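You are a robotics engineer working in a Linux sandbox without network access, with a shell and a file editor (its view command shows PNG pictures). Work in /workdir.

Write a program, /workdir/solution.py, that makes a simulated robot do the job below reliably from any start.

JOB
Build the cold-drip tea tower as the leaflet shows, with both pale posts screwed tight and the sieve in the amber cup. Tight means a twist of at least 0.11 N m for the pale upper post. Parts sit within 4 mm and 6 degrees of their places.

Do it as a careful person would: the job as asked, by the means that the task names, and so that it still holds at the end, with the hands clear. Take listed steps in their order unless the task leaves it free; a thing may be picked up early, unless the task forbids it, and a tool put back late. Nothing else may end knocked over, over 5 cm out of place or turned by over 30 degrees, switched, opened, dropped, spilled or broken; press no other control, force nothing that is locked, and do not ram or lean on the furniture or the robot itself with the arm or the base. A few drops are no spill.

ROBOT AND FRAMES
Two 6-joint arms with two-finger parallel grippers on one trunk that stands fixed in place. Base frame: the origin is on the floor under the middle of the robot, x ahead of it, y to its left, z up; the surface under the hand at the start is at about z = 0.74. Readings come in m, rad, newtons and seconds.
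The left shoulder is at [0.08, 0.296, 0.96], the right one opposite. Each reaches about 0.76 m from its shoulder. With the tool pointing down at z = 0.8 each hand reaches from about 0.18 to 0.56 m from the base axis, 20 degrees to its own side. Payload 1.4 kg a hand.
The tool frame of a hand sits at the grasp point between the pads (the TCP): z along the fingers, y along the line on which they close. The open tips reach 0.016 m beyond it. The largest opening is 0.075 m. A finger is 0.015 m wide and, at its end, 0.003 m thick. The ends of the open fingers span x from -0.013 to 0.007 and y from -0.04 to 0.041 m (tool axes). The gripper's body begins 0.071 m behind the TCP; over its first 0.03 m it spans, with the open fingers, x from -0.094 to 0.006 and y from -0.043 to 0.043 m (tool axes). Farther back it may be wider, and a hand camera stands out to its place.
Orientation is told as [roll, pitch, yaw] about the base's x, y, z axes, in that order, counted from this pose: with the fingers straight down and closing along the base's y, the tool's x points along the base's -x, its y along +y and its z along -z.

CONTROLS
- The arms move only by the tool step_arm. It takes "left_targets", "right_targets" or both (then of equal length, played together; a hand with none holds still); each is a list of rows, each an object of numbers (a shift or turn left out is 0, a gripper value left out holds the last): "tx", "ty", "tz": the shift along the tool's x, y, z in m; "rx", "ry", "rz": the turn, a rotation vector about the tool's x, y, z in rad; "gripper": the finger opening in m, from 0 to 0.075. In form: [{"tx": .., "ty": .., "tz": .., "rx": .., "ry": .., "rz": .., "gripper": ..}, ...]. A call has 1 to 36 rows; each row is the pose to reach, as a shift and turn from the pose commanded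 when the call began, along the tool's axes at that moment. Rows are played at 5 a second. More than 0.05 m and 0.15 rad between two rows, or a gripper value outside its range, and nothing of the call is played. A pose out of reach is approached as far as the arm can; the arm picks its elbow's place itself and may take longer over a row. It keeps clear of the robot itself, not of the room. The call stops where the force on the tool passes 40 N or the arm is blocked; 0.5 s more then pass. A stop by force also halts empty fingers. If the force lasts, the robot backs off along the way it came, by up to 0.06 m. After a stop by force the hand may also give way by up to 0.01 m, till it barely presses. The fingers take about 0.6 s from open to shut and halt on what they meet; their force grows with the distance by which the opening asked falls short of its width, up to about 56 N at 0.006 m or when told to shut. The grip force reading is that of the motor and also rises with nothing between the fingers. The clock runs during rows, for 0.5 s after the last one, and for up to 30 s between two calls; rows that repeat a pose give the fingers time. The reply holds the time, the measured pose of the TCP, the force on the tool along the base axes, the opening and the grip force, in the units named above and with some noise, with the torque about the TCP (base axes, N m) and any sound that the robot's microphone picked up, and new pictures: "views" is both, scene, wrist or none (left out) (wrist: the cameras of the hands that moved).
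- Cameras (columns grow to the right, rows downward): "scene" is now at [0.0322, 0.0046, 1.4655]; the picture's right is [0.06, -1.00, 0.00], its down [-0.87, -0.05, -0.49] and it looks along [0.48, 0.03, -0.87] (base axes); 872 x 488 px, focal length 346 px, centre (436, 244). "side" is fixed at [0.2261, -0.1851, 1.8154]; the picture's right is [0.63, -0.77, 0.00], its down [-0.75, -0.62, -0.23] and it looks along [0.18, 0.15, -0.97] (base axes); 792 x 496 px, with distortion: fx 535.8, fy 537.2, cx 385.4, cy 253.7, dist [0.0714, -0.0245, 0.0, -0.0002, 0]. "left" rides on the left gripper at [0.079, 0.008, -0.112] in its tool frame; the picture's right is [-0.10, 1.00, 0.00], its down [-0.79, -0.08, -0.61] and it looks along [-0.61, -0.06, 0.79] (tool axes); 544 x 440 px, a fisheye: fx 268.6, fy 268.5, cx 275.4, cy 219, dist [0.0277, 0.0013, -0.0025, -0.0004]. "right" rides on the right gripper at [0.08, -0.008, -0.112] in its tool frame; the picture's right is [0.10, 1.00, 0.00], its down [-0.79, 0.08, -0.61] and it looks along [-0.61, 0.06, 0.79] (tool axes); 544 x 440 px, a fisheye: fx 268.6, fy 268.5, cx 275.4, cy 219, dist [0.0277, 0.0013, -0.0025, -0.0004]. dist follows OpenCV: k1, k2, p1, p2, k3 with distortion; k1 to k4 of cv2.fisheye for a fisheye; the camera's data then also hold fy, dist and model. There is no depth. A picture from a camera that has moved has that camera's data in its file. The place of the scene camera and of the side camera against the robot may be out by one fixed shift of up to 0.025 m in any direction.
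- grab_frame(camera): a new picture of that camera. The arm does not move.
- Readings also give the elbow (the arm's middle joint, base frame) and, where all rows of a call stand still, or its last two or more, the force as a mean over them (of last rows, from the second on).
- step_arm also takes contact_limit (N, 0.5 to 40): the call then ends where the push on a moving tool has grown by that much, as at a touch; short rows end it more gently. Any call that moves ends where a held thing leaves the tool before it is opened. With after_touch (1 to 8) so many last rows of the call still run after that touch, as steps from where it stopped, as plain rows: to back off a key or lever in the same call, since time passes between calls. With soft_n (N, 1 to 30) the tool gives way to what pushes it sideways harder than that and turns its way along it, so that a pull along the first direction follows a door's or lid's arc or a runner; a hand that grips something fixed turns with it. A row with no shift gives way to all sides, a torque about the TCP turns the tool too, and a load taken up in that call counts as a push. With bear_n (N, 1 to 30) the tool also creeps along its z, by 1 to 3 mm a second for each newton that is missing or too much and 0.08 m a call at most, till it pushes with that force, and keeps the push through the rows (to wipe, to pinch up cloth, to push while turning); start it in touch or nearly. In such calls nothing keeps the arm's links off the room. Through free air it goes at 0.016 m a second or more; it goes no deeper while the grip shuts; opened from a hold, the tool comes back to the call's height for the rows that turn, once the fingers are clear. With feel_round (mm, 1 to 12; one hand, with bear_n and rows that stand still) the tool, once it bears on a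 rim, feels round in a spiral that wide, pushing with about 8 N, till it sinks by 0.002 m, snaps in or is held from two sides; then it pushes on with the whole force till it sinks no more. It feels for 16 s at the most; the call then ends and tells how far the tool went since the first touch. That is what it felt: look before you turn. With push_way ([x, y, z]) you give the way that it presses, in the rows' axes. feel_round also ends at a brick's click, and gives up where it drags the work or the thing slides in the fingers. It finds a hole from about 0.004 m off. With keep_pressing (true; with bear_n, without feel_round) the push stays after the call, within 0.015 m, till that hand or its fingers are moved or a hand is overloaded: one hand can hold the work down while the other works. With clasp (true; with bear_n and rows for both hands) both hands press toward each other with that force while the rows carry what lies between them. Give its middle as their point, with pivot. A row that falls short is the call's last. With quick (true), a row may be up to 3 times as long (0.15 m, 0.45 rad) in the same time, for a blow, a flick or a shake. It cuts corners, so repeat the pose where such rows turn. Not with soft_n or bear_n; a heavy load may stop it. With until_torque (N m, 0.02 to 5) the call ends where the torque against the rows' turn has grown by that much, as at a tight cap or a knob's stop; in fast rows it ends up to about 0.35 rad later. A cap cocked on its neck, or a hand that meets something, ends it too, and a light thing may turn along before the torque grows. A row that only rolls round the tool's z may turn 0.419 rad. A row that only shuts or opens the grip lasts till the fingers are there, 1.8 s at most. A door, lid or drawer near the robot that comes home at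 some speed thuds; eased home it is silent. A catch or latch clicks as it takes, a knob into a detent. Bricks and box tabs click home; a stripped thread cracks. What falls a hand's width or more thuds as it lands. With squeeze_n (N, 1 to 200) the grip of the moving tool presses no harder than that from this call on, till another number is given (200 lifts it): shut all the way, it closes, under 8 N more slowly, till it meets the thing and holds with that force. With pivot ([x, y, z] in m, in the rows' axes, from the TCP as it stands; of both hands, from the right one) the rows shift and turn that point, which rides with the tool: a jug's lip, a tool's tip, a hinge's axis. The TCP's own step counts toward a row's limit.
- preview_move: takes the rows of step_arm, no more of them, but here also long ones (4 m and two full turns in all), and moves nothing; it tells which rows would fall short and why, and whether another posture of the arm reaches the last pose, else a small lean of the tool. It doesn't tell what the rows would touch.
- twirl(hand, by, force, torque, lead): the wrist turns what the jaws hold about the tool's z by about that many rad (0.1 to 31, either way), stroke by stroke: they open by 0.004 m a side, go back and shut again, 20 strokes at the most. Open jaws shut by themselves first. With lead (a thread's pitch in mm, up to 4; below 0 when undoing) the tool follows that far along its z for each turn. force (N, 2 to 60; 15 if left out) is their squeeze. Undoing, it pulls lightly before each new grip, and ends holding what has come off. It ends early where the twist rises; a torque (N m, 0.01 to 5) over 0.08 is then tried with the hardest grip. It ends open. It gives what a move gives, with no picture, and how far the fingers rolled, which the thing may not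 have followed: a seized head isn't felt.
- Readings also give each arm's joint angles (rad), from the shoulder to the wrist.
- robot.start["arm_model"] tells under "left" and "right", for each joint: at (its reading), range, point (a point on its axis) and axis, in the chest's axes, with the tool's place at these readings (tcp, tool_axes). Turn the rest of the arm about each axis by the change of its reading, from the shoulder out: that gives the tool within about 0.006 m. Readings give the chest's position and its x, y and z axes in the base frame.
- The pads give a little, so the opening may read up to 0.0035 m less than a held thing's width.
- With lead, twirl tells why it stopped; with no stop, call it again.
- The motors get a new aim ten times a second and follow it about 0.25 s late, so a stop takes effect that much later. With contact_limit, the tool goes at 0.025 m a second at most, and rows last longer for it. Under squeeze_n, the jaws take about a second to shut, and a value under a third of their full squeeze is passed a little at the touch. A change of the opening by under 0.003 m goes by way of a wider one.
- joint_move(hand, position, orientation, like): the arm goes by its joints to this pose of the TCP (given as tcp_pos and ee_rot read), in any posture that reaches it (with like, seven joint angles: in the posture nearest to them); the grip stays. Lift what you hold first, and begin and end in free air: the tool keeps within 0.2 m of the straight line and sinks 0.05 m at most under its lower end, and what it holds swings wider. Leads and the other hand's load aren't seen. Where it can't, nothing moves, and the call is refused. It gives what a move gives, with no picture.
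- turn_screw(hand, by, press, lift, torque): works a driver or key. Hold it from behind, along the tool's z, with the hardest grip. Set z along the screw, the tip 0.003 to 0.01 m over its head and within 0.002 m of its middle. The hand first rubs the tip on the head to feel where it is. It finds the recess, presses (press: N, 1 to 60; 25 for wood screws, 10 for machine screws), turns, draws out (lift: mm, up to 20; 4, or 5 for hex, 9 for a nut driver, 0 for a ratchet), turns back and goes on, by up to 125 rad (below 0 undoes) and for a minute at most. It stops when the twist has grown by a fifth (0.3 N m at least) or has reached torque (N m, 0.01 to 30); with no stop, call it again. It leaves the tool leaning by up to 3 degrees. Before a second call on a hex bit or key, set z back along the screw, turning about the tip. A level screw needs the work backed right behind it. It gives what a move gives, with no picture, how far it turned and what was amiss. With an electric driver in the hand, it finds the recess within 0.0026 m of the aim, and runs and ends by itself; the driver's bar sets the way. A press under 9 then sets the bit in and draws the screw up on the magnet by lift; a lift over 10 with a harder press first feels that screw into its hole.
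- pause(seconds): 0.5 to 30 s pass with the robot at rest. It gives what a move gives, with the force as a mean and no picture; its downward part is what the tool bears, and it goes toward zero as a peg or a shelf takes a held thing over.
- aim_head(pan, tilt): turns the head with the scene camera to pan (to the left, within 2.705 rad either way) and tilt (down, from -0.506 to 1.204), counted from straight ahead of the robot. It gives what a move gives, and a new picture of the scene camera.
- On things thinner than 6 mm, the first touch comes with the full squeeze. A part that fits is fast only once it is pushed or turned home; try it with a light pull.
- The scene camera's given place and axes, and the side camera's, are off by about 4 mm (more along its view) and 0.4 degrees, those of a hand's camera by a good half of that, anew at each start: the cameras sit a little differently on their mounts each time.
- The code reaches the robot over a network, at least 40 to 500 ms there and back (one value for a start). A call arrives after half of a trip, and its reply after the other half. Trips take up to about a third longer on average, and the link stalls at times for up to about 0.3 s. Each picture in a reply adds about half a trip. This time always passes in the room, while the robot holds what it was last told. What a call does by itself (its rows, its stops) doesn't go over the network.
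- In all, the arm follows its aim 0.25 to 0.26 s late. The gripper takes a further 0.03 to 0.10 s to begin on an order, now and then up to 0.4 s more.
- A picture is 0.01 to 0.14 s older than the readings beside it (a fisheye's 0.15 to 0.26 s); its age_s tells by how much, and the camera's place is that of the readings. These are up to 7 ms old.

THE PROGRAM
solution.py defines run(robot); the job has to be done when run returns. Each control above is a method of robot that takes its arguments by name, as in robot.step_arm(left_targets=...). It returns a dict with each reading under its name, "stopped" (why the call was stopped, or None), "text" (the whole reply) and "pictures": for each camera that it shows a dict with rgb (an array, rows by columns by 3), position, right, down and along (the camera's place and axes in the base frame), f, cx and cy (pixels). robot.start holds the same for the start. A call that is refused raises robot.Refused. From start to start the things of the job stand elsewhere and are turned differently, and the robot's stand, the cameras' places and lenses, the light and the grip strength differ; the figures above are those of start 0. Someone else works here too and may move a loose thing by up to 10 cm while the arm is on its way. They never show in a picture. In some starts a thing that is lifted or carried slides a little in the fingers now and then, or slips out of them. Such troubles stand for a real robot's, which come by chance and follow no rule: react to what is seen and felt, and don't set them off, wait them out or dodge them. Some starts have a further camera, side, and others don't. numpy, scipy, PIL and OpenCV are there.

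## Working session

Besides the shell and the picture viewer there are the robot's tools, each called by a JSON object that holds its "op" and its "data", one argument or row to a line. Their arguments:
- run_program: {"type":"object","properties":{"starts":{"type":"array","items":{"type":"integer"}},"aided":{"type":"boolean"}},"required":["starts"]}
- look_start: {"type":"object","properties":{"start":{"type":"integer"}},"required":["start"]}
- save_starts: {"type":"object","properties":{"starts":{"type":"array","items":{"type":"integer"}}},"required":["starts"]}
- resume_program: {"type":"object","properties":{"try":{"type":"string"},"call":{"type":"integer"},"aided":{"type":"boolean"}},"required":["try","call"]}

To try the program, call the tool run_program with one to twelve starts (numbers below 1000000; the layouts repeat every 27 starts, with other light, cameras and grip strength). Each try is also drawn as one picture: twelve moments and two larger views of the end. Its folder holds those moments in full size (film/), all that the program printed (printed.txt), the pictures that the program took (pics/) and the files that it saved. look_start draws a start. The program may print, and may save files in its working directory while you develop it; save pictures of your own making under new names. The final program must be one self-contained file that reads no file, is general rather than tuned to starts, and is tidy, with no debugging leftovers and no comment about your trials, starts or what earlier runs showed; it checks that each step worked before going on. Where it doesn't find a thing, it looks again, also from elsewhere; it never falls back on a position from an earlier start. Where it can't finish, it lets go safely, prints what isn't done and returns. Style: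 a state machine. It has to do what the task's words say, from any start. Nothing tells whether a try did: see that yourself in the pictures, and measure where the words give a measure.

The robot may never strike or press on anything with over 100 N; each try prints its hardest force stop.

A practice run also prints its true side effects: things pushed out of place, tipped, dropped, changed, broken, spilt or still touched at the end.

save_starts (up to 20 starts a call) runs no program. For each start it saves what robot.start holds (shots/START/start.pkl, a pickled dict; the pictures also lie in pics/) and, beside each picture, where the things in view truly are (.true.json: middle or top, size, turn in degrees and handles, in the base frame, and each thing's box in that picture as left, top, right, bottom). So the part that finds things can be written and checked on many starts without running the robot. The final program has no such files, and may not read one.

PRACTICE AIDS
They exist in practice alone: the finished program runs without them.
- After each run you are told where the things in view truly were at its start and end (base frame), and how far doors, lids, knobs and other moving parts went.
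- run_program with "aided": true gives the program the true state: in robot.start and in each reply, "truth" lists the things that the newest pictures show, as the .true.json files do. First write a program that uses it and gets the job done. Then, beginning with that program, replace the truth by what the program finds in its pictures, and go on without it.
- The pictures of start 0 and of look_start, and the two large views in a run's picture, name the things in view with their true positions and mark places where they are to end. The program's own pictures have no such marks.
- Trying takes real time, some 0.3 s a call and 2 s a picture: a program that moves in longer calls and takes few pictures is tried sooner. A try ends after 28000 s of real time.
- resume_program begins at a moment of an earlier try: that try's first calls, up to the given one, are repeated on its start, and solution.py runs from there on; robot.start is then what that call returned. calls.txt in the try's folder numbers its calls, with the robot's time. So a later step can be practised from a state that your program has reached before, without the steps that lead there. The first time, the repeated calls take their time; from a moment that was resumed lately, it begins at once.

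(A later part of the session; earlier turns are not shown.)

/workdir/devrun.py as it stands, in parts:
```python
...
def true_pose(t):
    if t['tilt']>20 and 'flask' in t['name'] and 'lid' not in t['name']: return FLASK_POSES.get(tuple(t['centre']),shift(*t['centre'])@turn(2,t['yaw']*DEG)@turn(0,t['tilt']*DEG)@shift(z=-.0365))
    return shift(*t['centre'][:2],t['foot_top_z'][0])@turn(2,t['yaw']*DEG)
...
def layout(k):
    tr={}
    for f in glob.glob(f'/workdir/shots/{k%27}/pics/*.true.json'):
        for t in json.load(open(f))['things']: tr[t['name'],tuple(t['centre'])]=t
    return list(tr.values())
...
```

```bash
cd /workdir; for f in dev.py devrun.py devkit.py ov.py sv.py an14.py an15.py an16.py an6.py exp3.py exp7.py leaflets.py; do echo "### $f"; cat $f; done; ls runs; free -m; df -h /workdir | tail -1
```

```text
### dev.py
# development helpers
import sys; sys.path.insert(0,'/workdir/mod')
from d_vision import *
import pickle,time,json
from PIL import Image
np.set_printoptions(precision=2,suppress=True,linewidth=200)
def overlay(view,fits,scale=2,crop=None,size=None,label='',gamma=.75):
    im=cv2.resize((255*(view.rgb/255.)**gamma).astype(np.uint8),None,fx=scale,fy=scale,interpolation=cv2.INTER_CUBIC)
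    for f in fits:
        for u,g in zip(f.pixels,f.found):
            if np.all(np.abs(u)<2000): cv2.circle(im,tuple(np.round(((u+.5)*scale-.5)*16).astype(int)),13,(0,255,0) if g>.4 else (255,0,255),-1,cv2.LINE_AA,4)
    if size is not None and fits:
        c=(fits[0].pixels.min(0)+fits[0].pixels.max(0))/2 if crop is None else np.array(crop)
        im=cv2.getRectSubPix(im,(int(size[0]*scale),int(size[1]*scale)),tuple(map(float,np.round(c*scale)+.5)))
    if view.fisheye is not None: im=np.ascontiguousarray(im[::-1,::-1])
    cv2.putText(im,label,(3,13),0,.45,(255,255,0),1,cv2.LINE_AA)
    return im
def tile(ims,cols,out='/workdir/tmp/m.png'):
    h=max(i.shape[0] for i in ims);w=max(i.shape[1] for i in ims)
    W=np.zeros((h*((len(ims)+cols-1)//cols),w*cols,3),np.uint8)
    for k,i in enumerate(ims): W[(k//cols)*h:(k//cols)*h+i.shape[0],(k%cols)*w:(k%cols)*w+i.shape[1]]=i
    Image.fromarray(W).save(out)
def param_terms(match,fit,make,par,free,reach=2.0):
    """normal equations over (move6, params) for one match"""
    eye=apply(inv(match.start),match.camera[None,:3,3])[0]
    base=make(**par).edges(eye); idx=np.array([np.argmin(np.abs(base[:,:9]-r[:9]).sum(1)) for r in match.rows])
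    px,n,J=match.layout(fit.move); off,clear=match.offsets(px,n,reach); T=nudge(match.start,fit.move)
    Jn=(n[...,None]*J).sum(1); cols=[]
    for k in free:
        for e in (1e-4,-1e-4):
            rows=cached(make,par,k,e).edges(eye)
            if len(rows)==len(base) and np.abs(rows[:,:3]-base[:,:3]).max()<1e-5: break
        cols.append(((((rows[idx,:3]-base[idx,:3])@T[:3,:3].T)*Jn[:,:3]).sum(1)/e) if len(rows)==len(base) else np.zeros(len(idx)))
    Jf=np.column_stack([Jn]+cols); w=match.weight*clear/(1+(off/(reach*.5))**2)**2/.35**2/(1+match.weight.sum()/60)
    return Jf.T@(w[:,None]*Jf),Jf.T@(w*(off+Jn@fit.move))
_c={}
def cached(make,par,k,e):
    key=(make,tuple(par.items()),k,e)
    if key not in _c:
        if len(_c)>300: _c.clear()
        _c[key]=make(**{**par,k:par[k]+e})
    return _c[key]
### devrun.py
# development run support (aided start, recording)
from dev import *
from f_motion import *
import glob,os
cv2.setNumThreads(1)
KIND={'tower plinth':PLINTH,'post board':BOARD,'glassware board':BOARD,'dark lower post':DARK_POST,'pale upper post':PALE_POST,'wooden yoke':YOKE,'glass beaker':BEAKER,'amber brewing cup':CUP,'steel sieve':SIEVE,'blue water flask':FLASK,'wooden flask lid':LID,'tower leaflet':LEAFLET}
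def true_pose(t):
    if t['tilt']>20 and 'flask' in t['name'] and 'lid' not in t['name']: return FLASK_POSES.get(tuple(t['centre']),shift(*t['centre'])@turn(2,t['yaw']*DEG)@turn(0,t['tilt']*DEG)@shift(z=-.0365))
    return shift(*t['centre'][:2],t['foot_top_z'][0])@turn(2,t['yaw']*DEG)
FLASK_POSES={}
def layout(k):
    tr={}
    for f in glob.glob(f'/workdir/shots/{k%27}/pics/*.true.json'):
        for t in json.load(open(f))['things']: tr[t['name'],tuple(t['centre'])]=t
    return list(tr.values())
def aided_scene(start,k,loose=1.0):
    sc=Scene(start); L=layout(k)
    if not any('leaflet' in t['name'] for t in L):
        b=[t for t in L if t['name']=='glassware board'][0]; L.append(dict(name='tower leaflet',centre=[b['centre'][0]+.31,b['centre'][1]+.07,0],foot_top_z=[.74],yaw=-90,tilt=0))
    for t in sorted(L,key=lambda t:list(KIND).index(t['name'])):
        s=KIND[t['name']]
        b=sc.add(s.name,s).put(true_pose(t),spread(.5,.2,.05,.5) if s is PLINTH else spread(loose,.3,.1,loose))
        if s is BOARD:
            c=RACK if 'post' in t['name'] else STAND; sc.add(c.name,c).put(b.world(),spread(0,0,0,0),b)
    return sc
def named(sc,*names): return [t for n in names for t in sc.placed() if t.name==n]
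class Rec:
    """robot proxy that records replies and pictures"""
    def __init__(s,robot): s.robot=robot; s.start=robot.start; s.Refused=robot.Refused; s.log=[]; s.shots=[]; s.r=robot.start; s.tag=''
    def __getattr__(s,name):
        def f(**kw):
            r=getattr(s.robot,name)(**kw); lite={k:v for k,v in r.items() if k not in('pictures','truth','text')}
            if name=='grab_frame': s.shots.append(dict(cam=kw['camera'],tag=s.tag,pic=r['pictures'][kw['camera']],r=s.r,n=len(s.log),truth=r.get('truth')))
            else: s.r=lite
            s.log.append((name,kw,lite)); return r
        return f
    def save(s): pickle.dump(dict(shots=s.shots,log=s.log,start=s.start),open('data.pkl','wb'))
def start_no(): return int(os.getcwd().split('start')[-1])
### devkit.py
# logging, overlays and checkpoints for development runs
from devrun import *
import g_skills,b_parts,b_shapes,d_vision,io
from g_skills import *
SH={id(v):k for m in (b_shapes,b_parts) for k,v in vars(m).items() if isinstance(v,Shape)}
class P(pickle.Pickler):
    def persistent_id(s,o): return SH.get(id(o)) if isinstance(o,Shape) else ('robot' if isinstance(o,Rec) else None)
def checkpoint(obj,name):
    obj.arms.reply={}; P(open(f'ck_{name}.pkl','wb')).dump(obj); log('CHECKPOINT',name)
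def restore(path,rec):
    class U(pickle.Unpickler):
        def persistent_load(s,k): return rec if k=='robot' else getattr(b_parts,k)
    return U(open('/workdir/runs/'+path,'rb')).load()
STATE=dict(rec=None,n=0)
def fmt(w):
    if isinstance(w,np.ndarray) and w.shape==(6,): return '[%s mm %s deg]'%(' '.join('%.1f'%x for x in w[:3]/MM),' '.join('%.1f'%x for x in w[3:]/DEG))
    if isinstance(w,(float,np.floating)): return '%.3g'%w
    if isinstance(w,(list,tuple)): return '('+' '.join(map(fmt,w))+')'
    return str(w)[:110]
def log(*w):
    r=STATE['rec']; open('log.txt','a').write(f"c{len(r.log)} p{STATE['n']} t{r.r.get('time_s',0):.0f} "+' '.join(fmt(x) for x in w if x is not None)+'\n')
_observe=Scene.observe
def observe(self,views,things,covers=None):
    fits=_observe(self,views,things,covers); os.makedirs('ov',exist_ok=True)
    for v in views:
        F=[(t,f) for (t,w),f in fits.items() if w is v]; STATE['n']+=1
        im=overlay(v,[f for _,f in F],2,label=f"p{STATE['n']} {v.camera.name} "+' '.join(f'{t.name[:5]}{f.quality:.2f}' for t,f in F[::-1]))
        cv2.imwrite(f"ov/{STATE['n']}.jpg",im[...,::-1],[1,88])
    return fits
def instrument(robot):
    rec=Rec(robot); STATE['rec']=rec; Scene.observe=observe
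    for m in list(sys.modules.values()):
        if getattr(m,'__file__','') and '/workdir/mod/' in (m.__file__ or '') and hasattr(m,'log'): m.log=log
    return rec
### ov.py
# usage: ov.py run cols scale n[:l,t,w,h] ...   (crop in overlay pixels)
from dev import *
ims=[]
for a in sys.argv[4:]:
    n,*c=a.split(':')
    for k in (range(*map(int,n.split('-'))) if '-' in n else [int(n)]):
        im=cv2.imread(f'runs/{sys.argv[1]}/ov/{k}.jpg')[...,::-1]
        if c: l,t,w,h=map(int,c[0].split(',')); im=im[t:t+h,l:l+w]
        im=cv2.resize(im,None,fx=float(sys.argv[3]),fy=float(sys.argv[3]),interpolation=cv2.INTER_AREA); cv2.putText(im,str(k),(3,im.shape[0]-5),0,.5,(255,255,0),1); ims.append(im)
tile(ims,int(sys.argv[2]))
### sv.py
# offline survey data
from devrun import *
from leaflets import LEAF
STARTS=[0,1,2,4,6,7,8,10,13,14,15,20]
def load(k,aided=True):
    D=pickle.load(open(f'runs/020_start{k}/data.pkl','rb'))
    sc=aided_scene(D['start'],k) if aided else Scene(D['start'])
    for h,hand in sc.hands.items(): sc.find_mount(hand,View(D['start']['pictures'][h],hand.camera))
    sc.head.put(picture_pose(D['shots'][0]['pic']),spread(14,14,.5,.5))
    if aided and k in LEAF: named(sc,'leaflet')[0].put(shift(*LEAF[k][:2],.74)@turn(2,LEAF[k][2]*DEG),spread(1,.1,.1,.5))
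    return D,sc
def views(D,sc,tag):
    S=[s for s in D['shots'] if s['tag']==tag]
    for h in sc.hands.values(): h.note(S[0]['r']); h.drift()
    return [View(s['pic'],sc.head if s['cam']=='scene' else sc.hands[s['cam']].camera) for s in S]
### an14.py
from sv import *
from d_search import *
ims=[]
for a in sys.argv[1:]:
    k,vi,nm=a.split(','); D,sc=load(int(k)); V=views(D,sc,0); sc.observe(V,named(sc,'plinth','board','yoke')); v=V[int(vi)]
    ts=named(sc,nm)[:1]; sh=ts[0].shape; ts[0].loosen(spread(2,1,3,1)); sc.observe(V,ts); T0=ts[0].world()
    for t in ts: t.base=None
    S=Search(sc,v); C=S.candidates(sh,False); E=S.unexplained()
    for T in ([T0]+C+[None]*3)[:4]:
        m=T is not None and Match(v,sh,T,[],(np.zeros((0,3)),np.zeros(0)))
        if not m or not m.usable: ims.append(np.zeros((9,9,3),np.uint8)); continue
        f=m.refine(np.zeros(6),spread(.1,.1,.1,.1)); w=max(66,np.ptp(f.pixels,axis=0).max()+10); ims.append(overlay(v,[f],198/w,size=(w,w),label='%.2f p%.2f q%.2f t%d'%(S.score(sh,T[None],E)[0],S.painted(sh,T[None])[0],f.quality,lean(T)/DEG)))
tile(ims,8)
### an15.py
from sv import *
from d_search import *
import d_search
ORDER=[PLINTH,BOARD,BOARD,LEAFLET,YOKE,YOKE,DARK_POST,DARK_POST,FLASK,CUP,PALE_POST,PALE_POST,BEAKER,SIEVE,LID]
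def truth(k):
    L=[(KIND[t['name']],true_pose(t),t) for t in layout(k) if 'leaflet' not in t['name']]
    return L+([(LEAFLET,shift(*LEAF[k][:2],.74)@turn(2,LEAF[k][2]*DEG),dict(tilt=0))] if k in LEAF else [])
def err(sh,T,L):
    return min([(norm(middle(sh,T)-middle(sh,U))*1e3,(lean(T)/DEG-t['tilt'])) for s,U,t in L if s is sh],default=(0,0))
for k in [STARTS[int(a)] for a in sys.argv[1:]]:
    t0=time.time(); D,sc=load(k,False); V=views(D,sc,0); S=[Search(sc,v) for v in V]; L=truth(k); line=''
    for n,sh in enumerate(ORDER):
        if n==8: align(sc,V[1]); align(sc,V[2]); [mount_fixture(sc,V,sc.add(x.name,x)) for x in (RACK,STAND)]
        TRACE.clear(); t=sc.add(sh.name,sh); m=find(sc,S if n>=8 else S[:1],t)
        bad=[v for _,_,v,T in TRACE if err(sh,T,L)[0]>45 or abs(err(sh,T,L)[1])>25]
        e=err(sh,t.world(),L) if m else (0,0)
        line+=' %s%s %2.0f/%2.0f'%('!!' if not m or e[0]>(20 if n>=8 else 45) or abs(e[1])>15 else '',sh.name[:3],m*100,max(bad,default=0)*100)
    print('%2d'%k,line,'t%.0f'%(time.time()-t0),'err',np.round(sorted(err(t.shape,t.world(),L)[0] for t in sc.placed())[-9::4]),[round(heading(t.world())/DEG) for t in named(sc,'rack','stand')],flush=True)
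### an16.py
from sv import *
from d_search import *
exec(open('an15.py').read().split('for k in [STARTS')[0])
ims=[]
for k in map(int,sys.argv[1:]):
    D,sc=load(k,False); V=views(D,sc,0); S=[Search(sc,v) for v in V]; L=truth(k)
    for n,sh in enumerate(ORDER):
        if n==8: align(sc,V[1]); align(sc,V[2]); [mount_fixture(sc,V,sc.add(x.name,x)) for x in (RACK,STAND)]
        TRACE.clear(); t=sc.add(sh.name,sh); m=find(sc,S if n>=8 else S[:1],t)
        if m<.55: print(k,sh.name,[(c[0],round(v*100),int(err(sh,T,L)[0]),int(err(sh,T,L)[1])) for _,c,v,T in TRACE])
    f=sc.observe(V,sc.placed())
    for v in V:
        im=overlay(v,[x for (t,w),x in f.items() if w is v],1.5,label=' '.join('%s%d'%(t.name[:2],x.quality*100) for (t,w),x in f.items() if w is v)); ims.append(im[170:600,100:730] if v.fisheye is not None else im[130:560,400:1030])
tile(ims,3)
### an6.py
from devrun import *
def goal_of(step,built):
    P=[built[n].world() for n in step.on]; T=P[0]@shift(step.x*MM,0,step.z*MM)
    if len(P)==2: T=pose(built['plinth'].world()[:3,:3],(T[:3,3]+(P[1]@shift(z=step.z*MM))[:3,3])/2)
    return T
for k in range(27):
    sc=aided_scene(pickle.load(open(f'shots/{k}/start.pkl','rb')),k); built={'plinth':named(sc,'plinth')[0]}; out=[]; t0=time.time()
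    for st in STEPS:
        G=goal_of(st,built); best=[]
        for part in [t for t in sc.placed() if t.shape is st.shape and t not in built.values()]:
            for hand in sc.hands.values():
                take=take_ratings(sc,hand,part,part.world(),.03)
                best.append((transfer(sc,hand,part,take,G,st.entry*MM+.02),part,take.max()))
        b,part,_=max(best,key=lambda x:x[0].rating); tk=max(x[2] for x in best)
        out.append(f"{b.hand.side[0]}{lean(b.grasp@pose(DOWN,[0,0,0]))/DEG:3.0f}/{-b.rating:3.1f}" if np.isfinite(b.rating) else (' REGR   ' if np.isfinite(tk) else ' NOPICK '));
        if not np.isfinite(tk): print('   nopick',part.name,part.world()[:2,3],heading(part.world())/DEG,[norm(part.world()[:2,3]-shoulder(h)[:2]).round(3) for h in SIDE])
        part.put(G,spread(0,0,0,0)); built[st.name]=part
    print('%2d'%k,built['plinth'].world()[:2,3],'%4.0f'%(heading(built['plinth'].world())/DEG),' '.join(out),'%.0fs'%(time.time()-t0))
### exp3.py
from devkit import *
def run(robot):
    rec=instrument(robot)
    try: work(rec)
    finally: rec.save()
def work(rec):
    sk=Skills(rec); sc=sk.scene=sk.arms.scene=aided_scene(rec.start,start_no()); sk.built['plinth']=named(sc,'plinth')[0]
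    for h,hand in sc.hands.items():
        v=View(rec.start['pictures'][h],hand.camera); sc.find_mount(hand,v); sc.observe([v],named(sc,'plinth','board','yoke'))
    for st in STEPS:
        plans=[transfer(sc,hand,part,take_ratings(sc,hand,part,part.world(),.03),sk.goal(st),st.entry*MM+.02) for part in sc.placed() if part.shape is st.shape and part not in sk.built.values() for hand in sc.hands.values()]
        plan=max(plans,key=lambda p:p.rating); log('STEP',st.name,plan.hand.side,plan.rating,lean(plan.grasp@pose(DOWN,[0,0,0]))/DEG,plan.width)
        sk.take(plan,.035); eyes=sk.place(plan,st); sk.built[st.name]=plan.part
        log('released',sk.release(plan,sk.built[st.on[0]],eyes),between(sk.goal(st),plan.part.world()))
        if st.shape is PALE_POST: sk.screw(plan.part)
        checkpoint(sk,st.name.replace(' ',''))
### exp7.py
from devkit import *
def run(robot):
    rec=Rec(robot)
    try: work(rec)
    finally: rec.save()
def work(rec):
    sc=Scene(rec.start); arms=Arms(rec,sc)
    sc.add('unknown',Shape().solid(740,880,half=(400,800),at=(560,0)).solid(740,1010,half=(150,400),at=(730,-150))).put(np.eye(4),spread(0,0,0,0))
    arms.call('aim_head',pan=0.08,tilt=1.0)
    for n,(x,y,z,az,tilt) in enumerate([(.26,.45,1.0,-.45,.4),(.42,.2,.97,-.2,.15)]):
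        for s,h in sc.hands.items():
            q=joints(s,tool_pose((x,y*SIDE[s],z),az*SIDE[s],tilt)); arms.travel(h,q)
        arms.call('pause',seconds=.5); rec.tag=n
        for c in ('scene','left','right')[n:]: rec.grab_frame(camera=c)
### leaflets.py
LEAF={0:(.81,-.151,-75),1:(.802,-.121,-95),2:(.812,-.16,-86),4:(.758,-.229,-86),6:(.751,-.133,-87),7:(.676,.003,-86),8:(.779,-.221,-104),10:(.812,-.239,-98),13:(.757,.029,-83),14:(.765,-.125,-95),15:(.687,-.212,-86),9:(.805,-.179,-99),16:(.686,-.193,-95),22:(.779,-.144,-91)}
003_start2
004_start2
005_start2
005_start29
006_start12
006_start17
006_start3
006_start5
007_start3
008_start3
008_start8
009_start3
009_start8
010_start17
010_start3
010_start9
011_start2
011_start3
012_start3
013_start3
014_start3
014_start8
015_start3
015_start8
016_start3
017_start3
018_start3
018_start9
019_start9
020_start0
020_start1
020_start10
020_start13
020_start14
020_start15
020_start2
020_start20
020_start4
020_start6
020_start7
020_start8
               total        used        free      shared  buff/cache   available
Mem:            3984         344        3382          13         482        3640
Swap:              0           0           0
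/dev/vda        252G  2.9G   79G   4% /
```

View /workdir/start0/pics/000_scene.png

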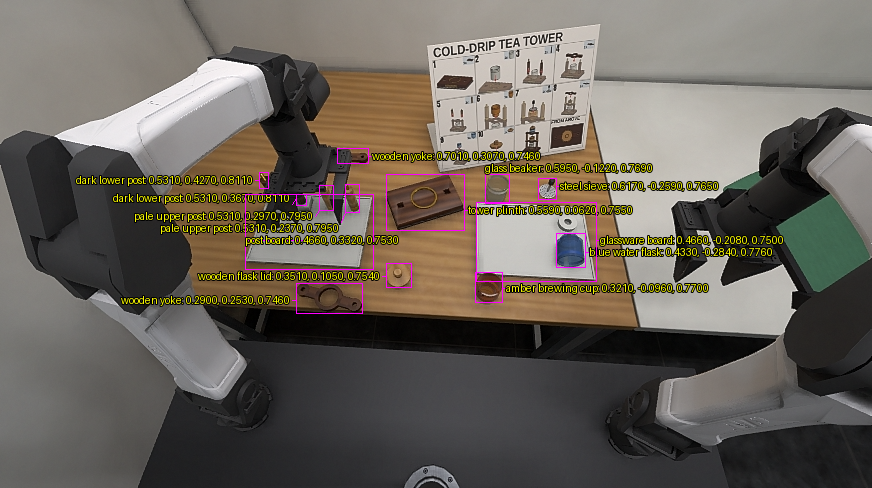

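```bash
cd /workdir; cat runs/018_start9/log.txt | cut -c1-170 | head -90; ls runs/018_start9; tail -30 runs/019_start9/log.txt | cut -c1-170
```

```text
c0 p4 t0 STEP beaker right -0.456 30 0.054
c8 p6 t11 approach 0.641 [0.3 0.3 -0.8 mm -0.1 0.2 -0.1 deg]
c12 p7 t16 held 0.0538 0.621 [-0.2 -0.1 0.1 mm -0.0 0.2 0.0 deg]
c25 p11 t37 above (0.691 0.726) 3 [-0.2 -0.1 7.5 mm 0.1 -0.0 0.0 deg]
c26 p11 t38 down 0.5 [-0.5 1.0 1.6 mm 0.1 -0.0 0.0 deg] 1.7
c29 p13 t39 seated (0.727 0.707) [1.8 2.1 1.5 mm 0.5 -0.2 0.2 deg]
c34 p15 t45 released (0.733) [-0.9 1.8 0.5 mm -0.4 0.0 75.3 deg]
c34 p15 t45 CHECKPOINT beaker
c34 p15 t45 STEP first dark post left -0.468 45 0.021
c42 p17 t58 approach 0.854 [1.4 -0.2 -0.9 mm -0.0 0.3 -0.1 deg]
c46 p18 t64 held 0.0205 0.815 [1.0 0.1 -0.4 mm 0.1 -0.1 -0.1 deg]
c61 p22 t90 above (0.712 0.762) 3 [0.2 -1.1 18.5 mm -0.2 0.1 0.0 deg]
c62 p22 t92 down 12.8 [-0.1 -0.9 13.4 mm -0.1 -0.2 -0.0 deg] 1.6
c63 p22 t93 down 6.67 [0.2 -0.5 7.4 mm -0.1 -0.2 -0.0 deg] 1.6
c64 p22 t95 down 0.5 [1.4 -0.3 1.3 mm -0.2 -0.1 -0.1 deg] 1.6
c67 p24 t96 seated (0.7 0.809) [0.1 -1.0 1.1 mm -0.2 -0.4 -0.5 deg]
c72 p26 t102 released (0.847) [0.3 -0.6 0.0 mm -0.5 -0.3 178.9 deg]
c72 p26 t102 CHECKPOINT firstdarkpost
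c72 p26 t102 STEP second dark post left -0.467 45 0.021
c80 p28 t113 approach 0.878 [1.5 0.4 -0.9 mm -0.0 0.1 0.1 deg]
c84 p29 t118 held 0.0206 0.837 [1.5 0.1 0.4 mm 0.5 -0.9 -0.1 deg]
c99 p33 t145 above (0.419 0.778) 3 [0.3 -1.4 18.5 mm -0.3 0.1 0.1 deg]
c100 p33 t146 down 12.8 [-0.2 2.4 17.3 mm 0.5 0.0 0.1 deg] 5.9
c103 p35 t148 seated (0.626 0.775) [-1.4 1.1 18.0 mm 0.0 0.0 -0.4 deg]
c116 p39 t162 above (0.567 0.763) 3 [0.4 -1.1 17.6 mm -0.3 0.0 -0.0 deg]
c117 p39 t164 down 12.8 [0.7 -0.9 13.6 mm -0.0 -0.1 -0.1 deg] 1.5
c118 p39 t165 down 6.67 [-1.0 -0.8 7.5 mm -0.1 -0.1 0.0 deg] 1.4
c119 p39 t166 down 0.5 [0.5 -0.9 0.5 mm -0.2 -0.1 -0.1 deg] 0.9
c122 p41 t168 seated (0.602 0.799) [0.6 -1.3 1.3 mm -0.2 -0.1 0.1 deg]
c127 p43 t173 released (0.813) [0.3 1.0 0.2 mm -0.0 0.1 -178.6 deg]
c127 p43 t173 CHECKPOINT seconddarkpost
c127 p43 t173 STEP lower yoke left -0.599 30 0.0595
c135 p45 t186 approach 0.827 [0.3 1.0 -0.5 mm -0.1 0.1 -0.4 deg]
c139 p46 t191 held 0.0578 0.83 [2.4 -0.5 -0.7 mm -2.9 0.5 -4.4 deg]
c149 p50 t206 above (0.729 0.86 0.79) 0 [-0.6 -0.7 27.2 mm -0.1 -0.2 0.0 deg]
c150 p50 t207 down 20.8 [0.8 -0.3 22.5 mm 0.0 -0.1 -0.1 deg] 0.9
c151 p50 t209 down 14 [-0.3 -0.6 16.2 mm -0.0 -0.1 0.1 deg] 1.7
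c152 p50 t210 down 7.25 [-0.4 -0.6 8.0 mm -0.1 -0.1 0.1 deg] 2.1
c153 p50 t212 down 0.5 [-0.4 -0.5 1.8 mm -0.0 -0.1 0.2 deg] 1.1
c156 p52 t213 seated (0.711 0.84 0.78) [0.4 -0.0 1.9 mm 0.0 -0.1 0.3 deg]
c161 p54 t218 released (0.809) [-0.4 0.1 0.1 mm 0.0 -0.2 -179.8 deg]
c161 p54 t218 CHECKPOINT loweryoke
c161 p54 t218 STEP first pale post left -0.468 45 0.021
c169 p56 t231 approach 0.805 [1.0 0.2 -0.4 mm 0.0 0.2 -0.2 deg]
c173 p57 t235 held 0.0207 0.858 [0.1 -0.0 0.7 mm -1.1 -0.8 -0.5 deg]
c187 p61 t254 above (0.82 0.796) 3 [2.4 1.4 8.9 mm 0.6 -0.3 -0.0 deg]
c188 p61 t256 down 5.5 [0.3 0.3 6.4 mm 0.1 0.0 0.0 deg] 2.5
c189 p61 t257 down 0.5 [-4.1 -2.5 5.4 mm -0.8 0.9 -0.1 deg] 5.8
c192 p63 t258 seated (0.52 0.822) [-3.4 -4.5 7.0 mm -0.9 0.9 0.3 deg]
c205 p67 t272 above (0.813 0.824) 3 [1.9 1.3 9.2 mm 0.3 -0.3 0.0 deg]
c206 p67 t274 down 5.5 [1.8 1.0 4.6 mm 0.4 -0.4 0.0 deg] 0.4
c207 p67 t275 down 0.5 [1.7 1.2 -0.2 mm 0.3 -0.3 0.0 deg] 1.1
c210 p69 t276 seated (0.713 0.826) [1.2 1.6 0.9 mm 0.4 -0.4 -0.5 deg]
c215 p71 t282 released (0.814) [0.7 -0.1 -0.3 mm -0.2 0.0 -120.3 deg]
c215 p71 t282 screw left 90 60
c225 p73 t305 stroke (0.871 0.846) 113 -89.8 0.06 0.05 0.0205
c232 p74 t321 stroke (0.854 0.845) 113 -89.6 -0.02 0.02 0.0208
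c239 p75 t337 stroke (0.876 0.845) 113 -89.7 0.03 0.08 0.0208
c246 p76 t354 stroke (0.857 0.844) 113 -89.2 -0.01 0.06 0.0208
c253 p77 t370 stroke (0.892 0.855) 112 -89.3 -0.02 0.09 0.021
c260 p78 t386 stroke (0.872 0.855) 112 -89.4 -0.03 0.07 0.0206
c267 p79 t402 stroke (0.91 0.85) 112 -89.4 -0.02 0.07 0.0202
c274 p80 t418 stroke (0.938 0.865) 111 -89.2 -0.01 0.08 0.0206
c281 p81 t434 stroke (0.952 0.852) 111 -89.3 -0.01 0.08 0.0211
c288 p82 t450 stroke (0.951 0.871) 111 -89.2 -0.02 0.04 0.0206
c295 p83 t466 stroke (0.948 0.882) 110 -89.7 -0.02 0.03 0.0208
c302 p84 t482 stroke (0.962 0.869) 110 -89.3 -0.02 0.03 0.0207
c309 p85 t498 stroke (0.961 0.854) 110 -89.3 -0.07 0.06 0.0207
c316 p86 t514 stroke (0.958 0.869) 109 -89.6 -0.05 0.05 0.0211
c323 p87 t530 stroke (0.886 0.86) 109 -89.3 -0.07 0.07 0.021
c330 p88 t546 stroke (0.889 0.863) 109 -89.3 -0.03 0.06 0.0211
c337 p89 t560 stroke (0.877 0.866) 109 -28.5 -0.04 0.01 0.0208 stopped in row 8 (left hand): the torque grew by the amount asked; the commanded pose is now the measured o
c338 p89 t561 held (-0.03 -0.08 0.02)
c342 p90 t566 tight (0.906 0.829) [0.9 -0.3 108.5 mm -0.4 -0.2 -89.0 deg]
c342 p90 t566 CHECKPOINT firstpalepost
c342 p90 t566 STEP second pale post left -0.465 45 0.021
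c350 p92 t576 approach 0.869 [2.2 2.4 -2.1 mm -0.8 -0.0 -0.6 deg]
c354 p93 t581 held 0.0204 0.791 [1.8 -0.1 -1.3 mm -0.8 -0.3 0.1 deg]
c368 p97 t602 above (0.901 0.808) 3 [2.0 0.0 10.3 mm 0.1 -0.4 0.6 deg]
c369 p97 t603 down 5.5 [1.3 1.3 6.3 mm 0.3 -0.4 0.6 deg] 1.3
c370 p97 t604 down 0.5 [1.4 0.9 0.2 mm 0.4 -0.1 0.7 deg] 0.3
c373 p99 t605 seated (0.902 0.8) [-0.0 0.1 -0.1 mm 0.0 -0.1 0.3 deg]
c378 p101 t611 released (0.823) [0.2 0.4 -0.3 mm 0.0 -0.1 -179.8 deg]
c378 p101 t611 screw left 90 60
c388 p103 t633 stroke (0.9 0.857) 113 -88.7 0.02 0.1 0.0206
c395 p104 t649 stroke (0.919 0.849) 113 -88.9 -0.05 0.04 0.0207
c402 p105 t665 stroke (0.925 0.861) 113 -88.6 0 0.02 0.0206
c409 p106 t681 stroke (0.917 0.872) 112 -88.8 -0.06 0.02 0.0206
c416 p107 t698 stroke (0.906 0.863) 112 -88.8 -0.07 0.07 0.0208
c423 p108 t714 stroke (0.888 0.874) 112 -88.6 -0.02 0.05 0.0209
calls.txt
ck_beaker.pkl
ck_firstdarkpost.pkl
ck_firstpalepost.pkl
ck_loweryoke.pkl
ck_seconddarkpost.pkl
ck_secondpalepost.pkl
data.pkl
film
film.png
log.txt
ov
pics
printed.txt
solution.py
c31 p7 t942 down 12.5 [-0.1 1.1 12.2 mm 0.3 -0.1 0.1 deg] 0.1
c32 p7 t943 down 6.5 [0.4 0.2 8.1 mm 0.3 -0.0 -0.0 deg] 1.2
c33 p7 t945 down 0.5 [0.7 -1.2 4.8 mm -0.4 -0.5 -0.1 deg] 2.6
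c36 p9 t946 seated (0.652 0.673) [0.5 -0.3 0.2 mm -0.0 -0.5 0.1 deg]
c41 p11 t952 released (0.718) [-0.3 0.3 -0.3 mm -0.2 0.0 150.0 deg]
c41 p11 t952 CHECKPOINT ambercup
c41 p11 t952 STEP sieve right -0.693 45 0.014
c49 p13 t970 approach 0.839 [-2.1 -0.3 -1.3 mm 0.0 -0.0 0.0 deg]
c53 p14 t975 held 0.0138 0.747 [-1.8 -0.2 -0.7 mm -0.3 0.1 0.3 deg]
c66 p18 t995 above (0.684 0.772) 3 [0.7 0.1 38.1 mm 0.1 -0.2 0.0 deg]
c67 p18 t996 down 32.2 [0.9 1.0 32.0 mm 0.1 -0.3 -0.1 deg] 0.3
c68 p18 t998 down 25.8 [0.7 0.3 27.7 mm 0.1 -0.2 -0.1 deg] 2.2
c69 p18 t999 down 19.5 [1.1 0.2 20.6 mm 0.1 -0.3 0.1 deg] 1.8
c70 p18 t1000 down 13.2 [0.6 0.0 14.8 mm 0.1 -0.2 -0.1 deg] 1
c71 p18 t1002 down 6.83 [0.6 0.6 8.4 mm 0.1 -0.2 -0.1 deg] 2
c72 p18 t1003 down 0.5 [0.3 0.2 2.5 mm 0.0 -0.1 -0.0 deg] 2.2
c75 p20 t1005 seated (0.689 0.686) [-0.3 -0.1 2.5 mm -0.0 -0.2 0.1 deg]
c80 p22 t1010 released (0.688) [0.5 -0.0 2.4 mm -0.0 0.1 179.9 deg]
c80 p22 t1010 CHECKPOINT sieve
c80 p22 t1010 STEP upper yoke left -0.733 38 0.0595
c88 p24 t1022 approach 0.828 [-2.9 -0.6 -0.4 mm -0.1 -0.1 -0.3 deg]
c92 p25 t1027 held 0.0577 0.795 [-2.3 -0.4 -1.7 mm -4.1 0.0 -4.2 deg]
c104 p29 t1050 above (0.732 0.776 0.742) 1 [0.5 -0.4 17.7 mm -0.2 -0.0 -0.3 deg]
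c105 p29 t1051 down 12.5 [-0.4 -0.7 12.3 mm -0.2 -0.1 -0.3 deg] 0.6
c106 p29 t1053 down 6.5 [-0.3 -0.8 5.5 mm -0.3 -0.0 -0.2 deg] 0.8
c107 p29 t1054 down 0.5 [0.1 0.0 0.4 mm -0.0 -0.1 -0.2 deg] 1.4
c110 p31 t1055 seated (0.756 0.751 0.759) [0.4 -0.5 0.5 mm -0.1 -0.0 -0.2 deg]
c115 p33 t1061 released (0.838) [-0.5 0.3 0.6 mm -0.1 0.4 179.9 deg]
c115 p33 t1061 CHECKPOINT upperyoke
c115 p33 t1061 STEP blue flask right -0.561 45 0.0575
```

```bash
cd /workdir; cat > an17.py <<'E'
from devrun import *
for k in range(27):
    L=layout(k); b=[t for t in L if t['name']=='post board'][0]; B=true_pose(b); p=[t for t in L if 'plinth' in t['name']][0]
    print(k,'board',b['centre'][:2],round(b['yaw']),'plinth',p['centre'][:2],round(p['yaw']),[(t['name'][0],*np.round((inv(B)@true_pose(t))[:3,3]*1e3).astype(int).tolist(),round(t['yaw']-b['yaw'])) for t in L if 'er post' in t['name']])
E
OMP_NUM_THREADS=1 python3 an17.py | cut -c1-200 | head -27; grep -n "" runs/019_start9/calls.txt | tail -5 | cut -c1-200
```

```text
0 board [0.466, 0.332] -90 plinth [0.559, 0.062] 113 [('d', -95, 65, 10, 0), ('d', -35, 65, 10, 0), ('p', 35, 65, 8, 180), ('p', 95, 65, 8, 180)]
1 board [0.43, 0.414] -103 plinth [0.556, 0.113] 23 [('d', -95, 65, 10, 0), ('d', -35, 65, 10, 0), ('p', 34, 64, 8, 180), ('p', 95, 65, 8, 180)]
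2 board [0.466, 0.332] -90 plinth [0.453, 0.105] -6 [('d', -95, 65, 10, 0), ('d', -35, 65, 10, 0), ('p', 35, 65, 8, 180), ('p', 95, 65, 8, 180)]
3 board [0.406, 0.281] -95 plinth [0.315, 0.029] 3 [('d', -94, 65, 10, 0), ('d', -35, 65, 10, 0), ('p', 36, 64, 8, 180), ('p', 96, 64, 8, 180)]
4 board [0.384, 0.273] -105 plinth [0.37, 0.025] 0 [('d', -96, 63, 10, 0), ('d', -36, 64, 10, 0), ('p', 34, 65, 8, 180), ('p', 94, 66, 8, 180)]
5 board [0.404, 0.349] -85 plinth [0.393, 0.07] -24 [('d', -95, 65, 10, 0), ('d', -34, 65, 10, 0), ('p', 35, 65, 8, 180), ('p', 95, 65, 8, 180)]
6 board [0.387, 0.296] -90 plinth [0.449, 0.016] -91 [('d', -94, 66, 10, 0), ('d', -34, 65, 10, 0), ('p', 36, 65, 8, 180), ('p', 96, 65, 8, 180)]
7 board [0.345, 0.445] -100 plinth [0.278, 0.173] 85 [('d', -95, 65, 10, 0), ('d', -35, 65, 10, 0), ('p', 35, 64, 8, 180), ('p', 95, 65, 8, 180)]
8 board [0.448, 0.266] -89 plinth [0.549, 0.006] 98 [('d', -95, 65, 10, 0), ('d', -35, 66, 10, 0), ('p', 35, 65, 8, 180), ('p', 95, 65, 8, 180)]
9 board [0.435, 0.287] -84 plinth [0.454, -0.004] 47 [('d', -95, 65, 10, 0), ('d', -34, 65, 10, 0), ('p', 35, 66, 8, 180), ('p', 95, 65, 8, 180)]
10 board [0.456, 0.244] -94 plinth [0.554, -0.019] 107 [('d', -95, 67, 10, 0), ('d', -35, 66, 10, 0), ('p', 36, 66, 8, 180), ('p', 96, 65, 8, 180)]
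11 board [0.431, 0.245] -97 plinth [0.468, -0.022] -83 [('d', -95, 65, 10, 0), ('d', -35, 65, 10, 0), ('p', 35, 65, 8, 180), ('p', 95, 64, 8, 180)]
12 board [0.416, 0.382] -90 plinth [0.474, 0.085] -152 [('d', -95, 65, 10, 0), ('d', -35, 65, 10, 0), ('p', 35, 65, 8, 180), ('p', 95, 65, 8, 180)]
13 board [0.416, 0.432] -90 plinth [0.493, 0.188] -13 [('d', -95, 65, 10, 0), ('d', -35, 65, 10, 0), ('p', 35, 65, 8, 180), ('p', 95, 65, 8, 180)]
14 board [0.385, 0.367] -100 plinth [0.347, 0.115] 2 [('d', -95, 66, 10, 0), ('d', -35, 65, 10, 0), ('p', 35, 65, 8, 180), ('p', 95, 66, 8, 180)]
15 board [0.366, 0.232] -90 plinth [0.427, -0.036] -67 [('d', -95, 65, 10, 0), ('d', -35, 65, 10, 0), ('p', 35, 65, 8, 180), ('p', 95, 65, 8, 180)]
16 board [0.366, 0.282] -90 plinth [0.36, 0.017] -59 [('d', -95, 65, 10, 0), ('d', -35, 65, 10, 0), ('p', 35, 65, 8, 180), ('p', 95, 65, 8, 180)]
17 board [0.38, 0.282] -93 plinth [0.438, -0.006] -83 [('d', -95, 65, 10, 0), ('d', -34, 65, 10, 0), ('p', 36, 65, 8, 180), ('p', 96, 65, 8, 180)]
18 board [0.466, 0.232] -90 plinth [0.388, -0.063] 168 [('d', -95, 65, 10, 0), ('d', -35, 65, 10, 0), ('p', 35, 65, 8, 180), ('p', 95, 65, 8, 180)]
19 board [0.516, 0.432] -90 plinth [0.563, 0.171] -66 [('d', -95, 65, 10, 0), ('d', -35, 65, 10, 0), ('p', 35, 65, 8, 180), ('p', 95, 65, 8, 180)]
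20 board [0.501, 0.27] -86 plinth [0.578, 0.009] 79 [('d', -95, 66, 10, 0), ('d', -35, 66, 10, 0), ('p', 36, 66, 8, 180), ('p', 96, 65, 8, 180)]
21 board [0.315, 0.334] -82 plinth [0.41, 0.069] 100 [('d', -95, 65, 10, 0), ('d', -34, 64, 10, 0), ('p', 35, 65, 8, 180), ('p', 95, 64, 8, 180)]
22 board [0.428, 0.317] -100 plinth [0.41, 0.03] 174 [('d', -96, 65, 10, 0), ('d', -36, 65, 10, 0), ('p', 34, 66, 8, 180), ('p', 94, 66, 8, 180)]
23 board [0.476, 0.294] -100 plinth [0.431, 0.021] -49 [('d', -96, 64, 10, 0), ('d', -36, 65, 10, 0), ('p', 34, 65, 8, 180), ('p', 95, 66, 8, 180)]
24 board [0.416, 0.332] -90 plinth [0.441, 0.065] -49 [('d', -95, 65, 10, 0), ('d', -35, 65, 10, 0), ('p', 35, 65, 8, 180), ('p', 95, 65, 8, 180)]
25 board [0.394, 0.441] -85 plinth [0.492, 0.154] -18 [('d', -96, 65, 10, 0), ('d', -36, 64, 10, 0), ('p', 35, 65, 8, 180), ('p', 94, 66, 8, 180)]
26 board [0.346, 0.306] -90 plinth [0.258, 0.052] -180 [('d', -95, 65, 10, 0), ('d', -35, 65, 10, 0), ('p', 35, 64, 8, 180), ('p', 95, 64, 8, 180)]
619:619 1061.2 s grab_frame
620:620 1061.5 s grab_frame
621:621 1065.5 s step_arm
622:622 1066.7 s pause
623:623 1066.9 s grab_frame
```

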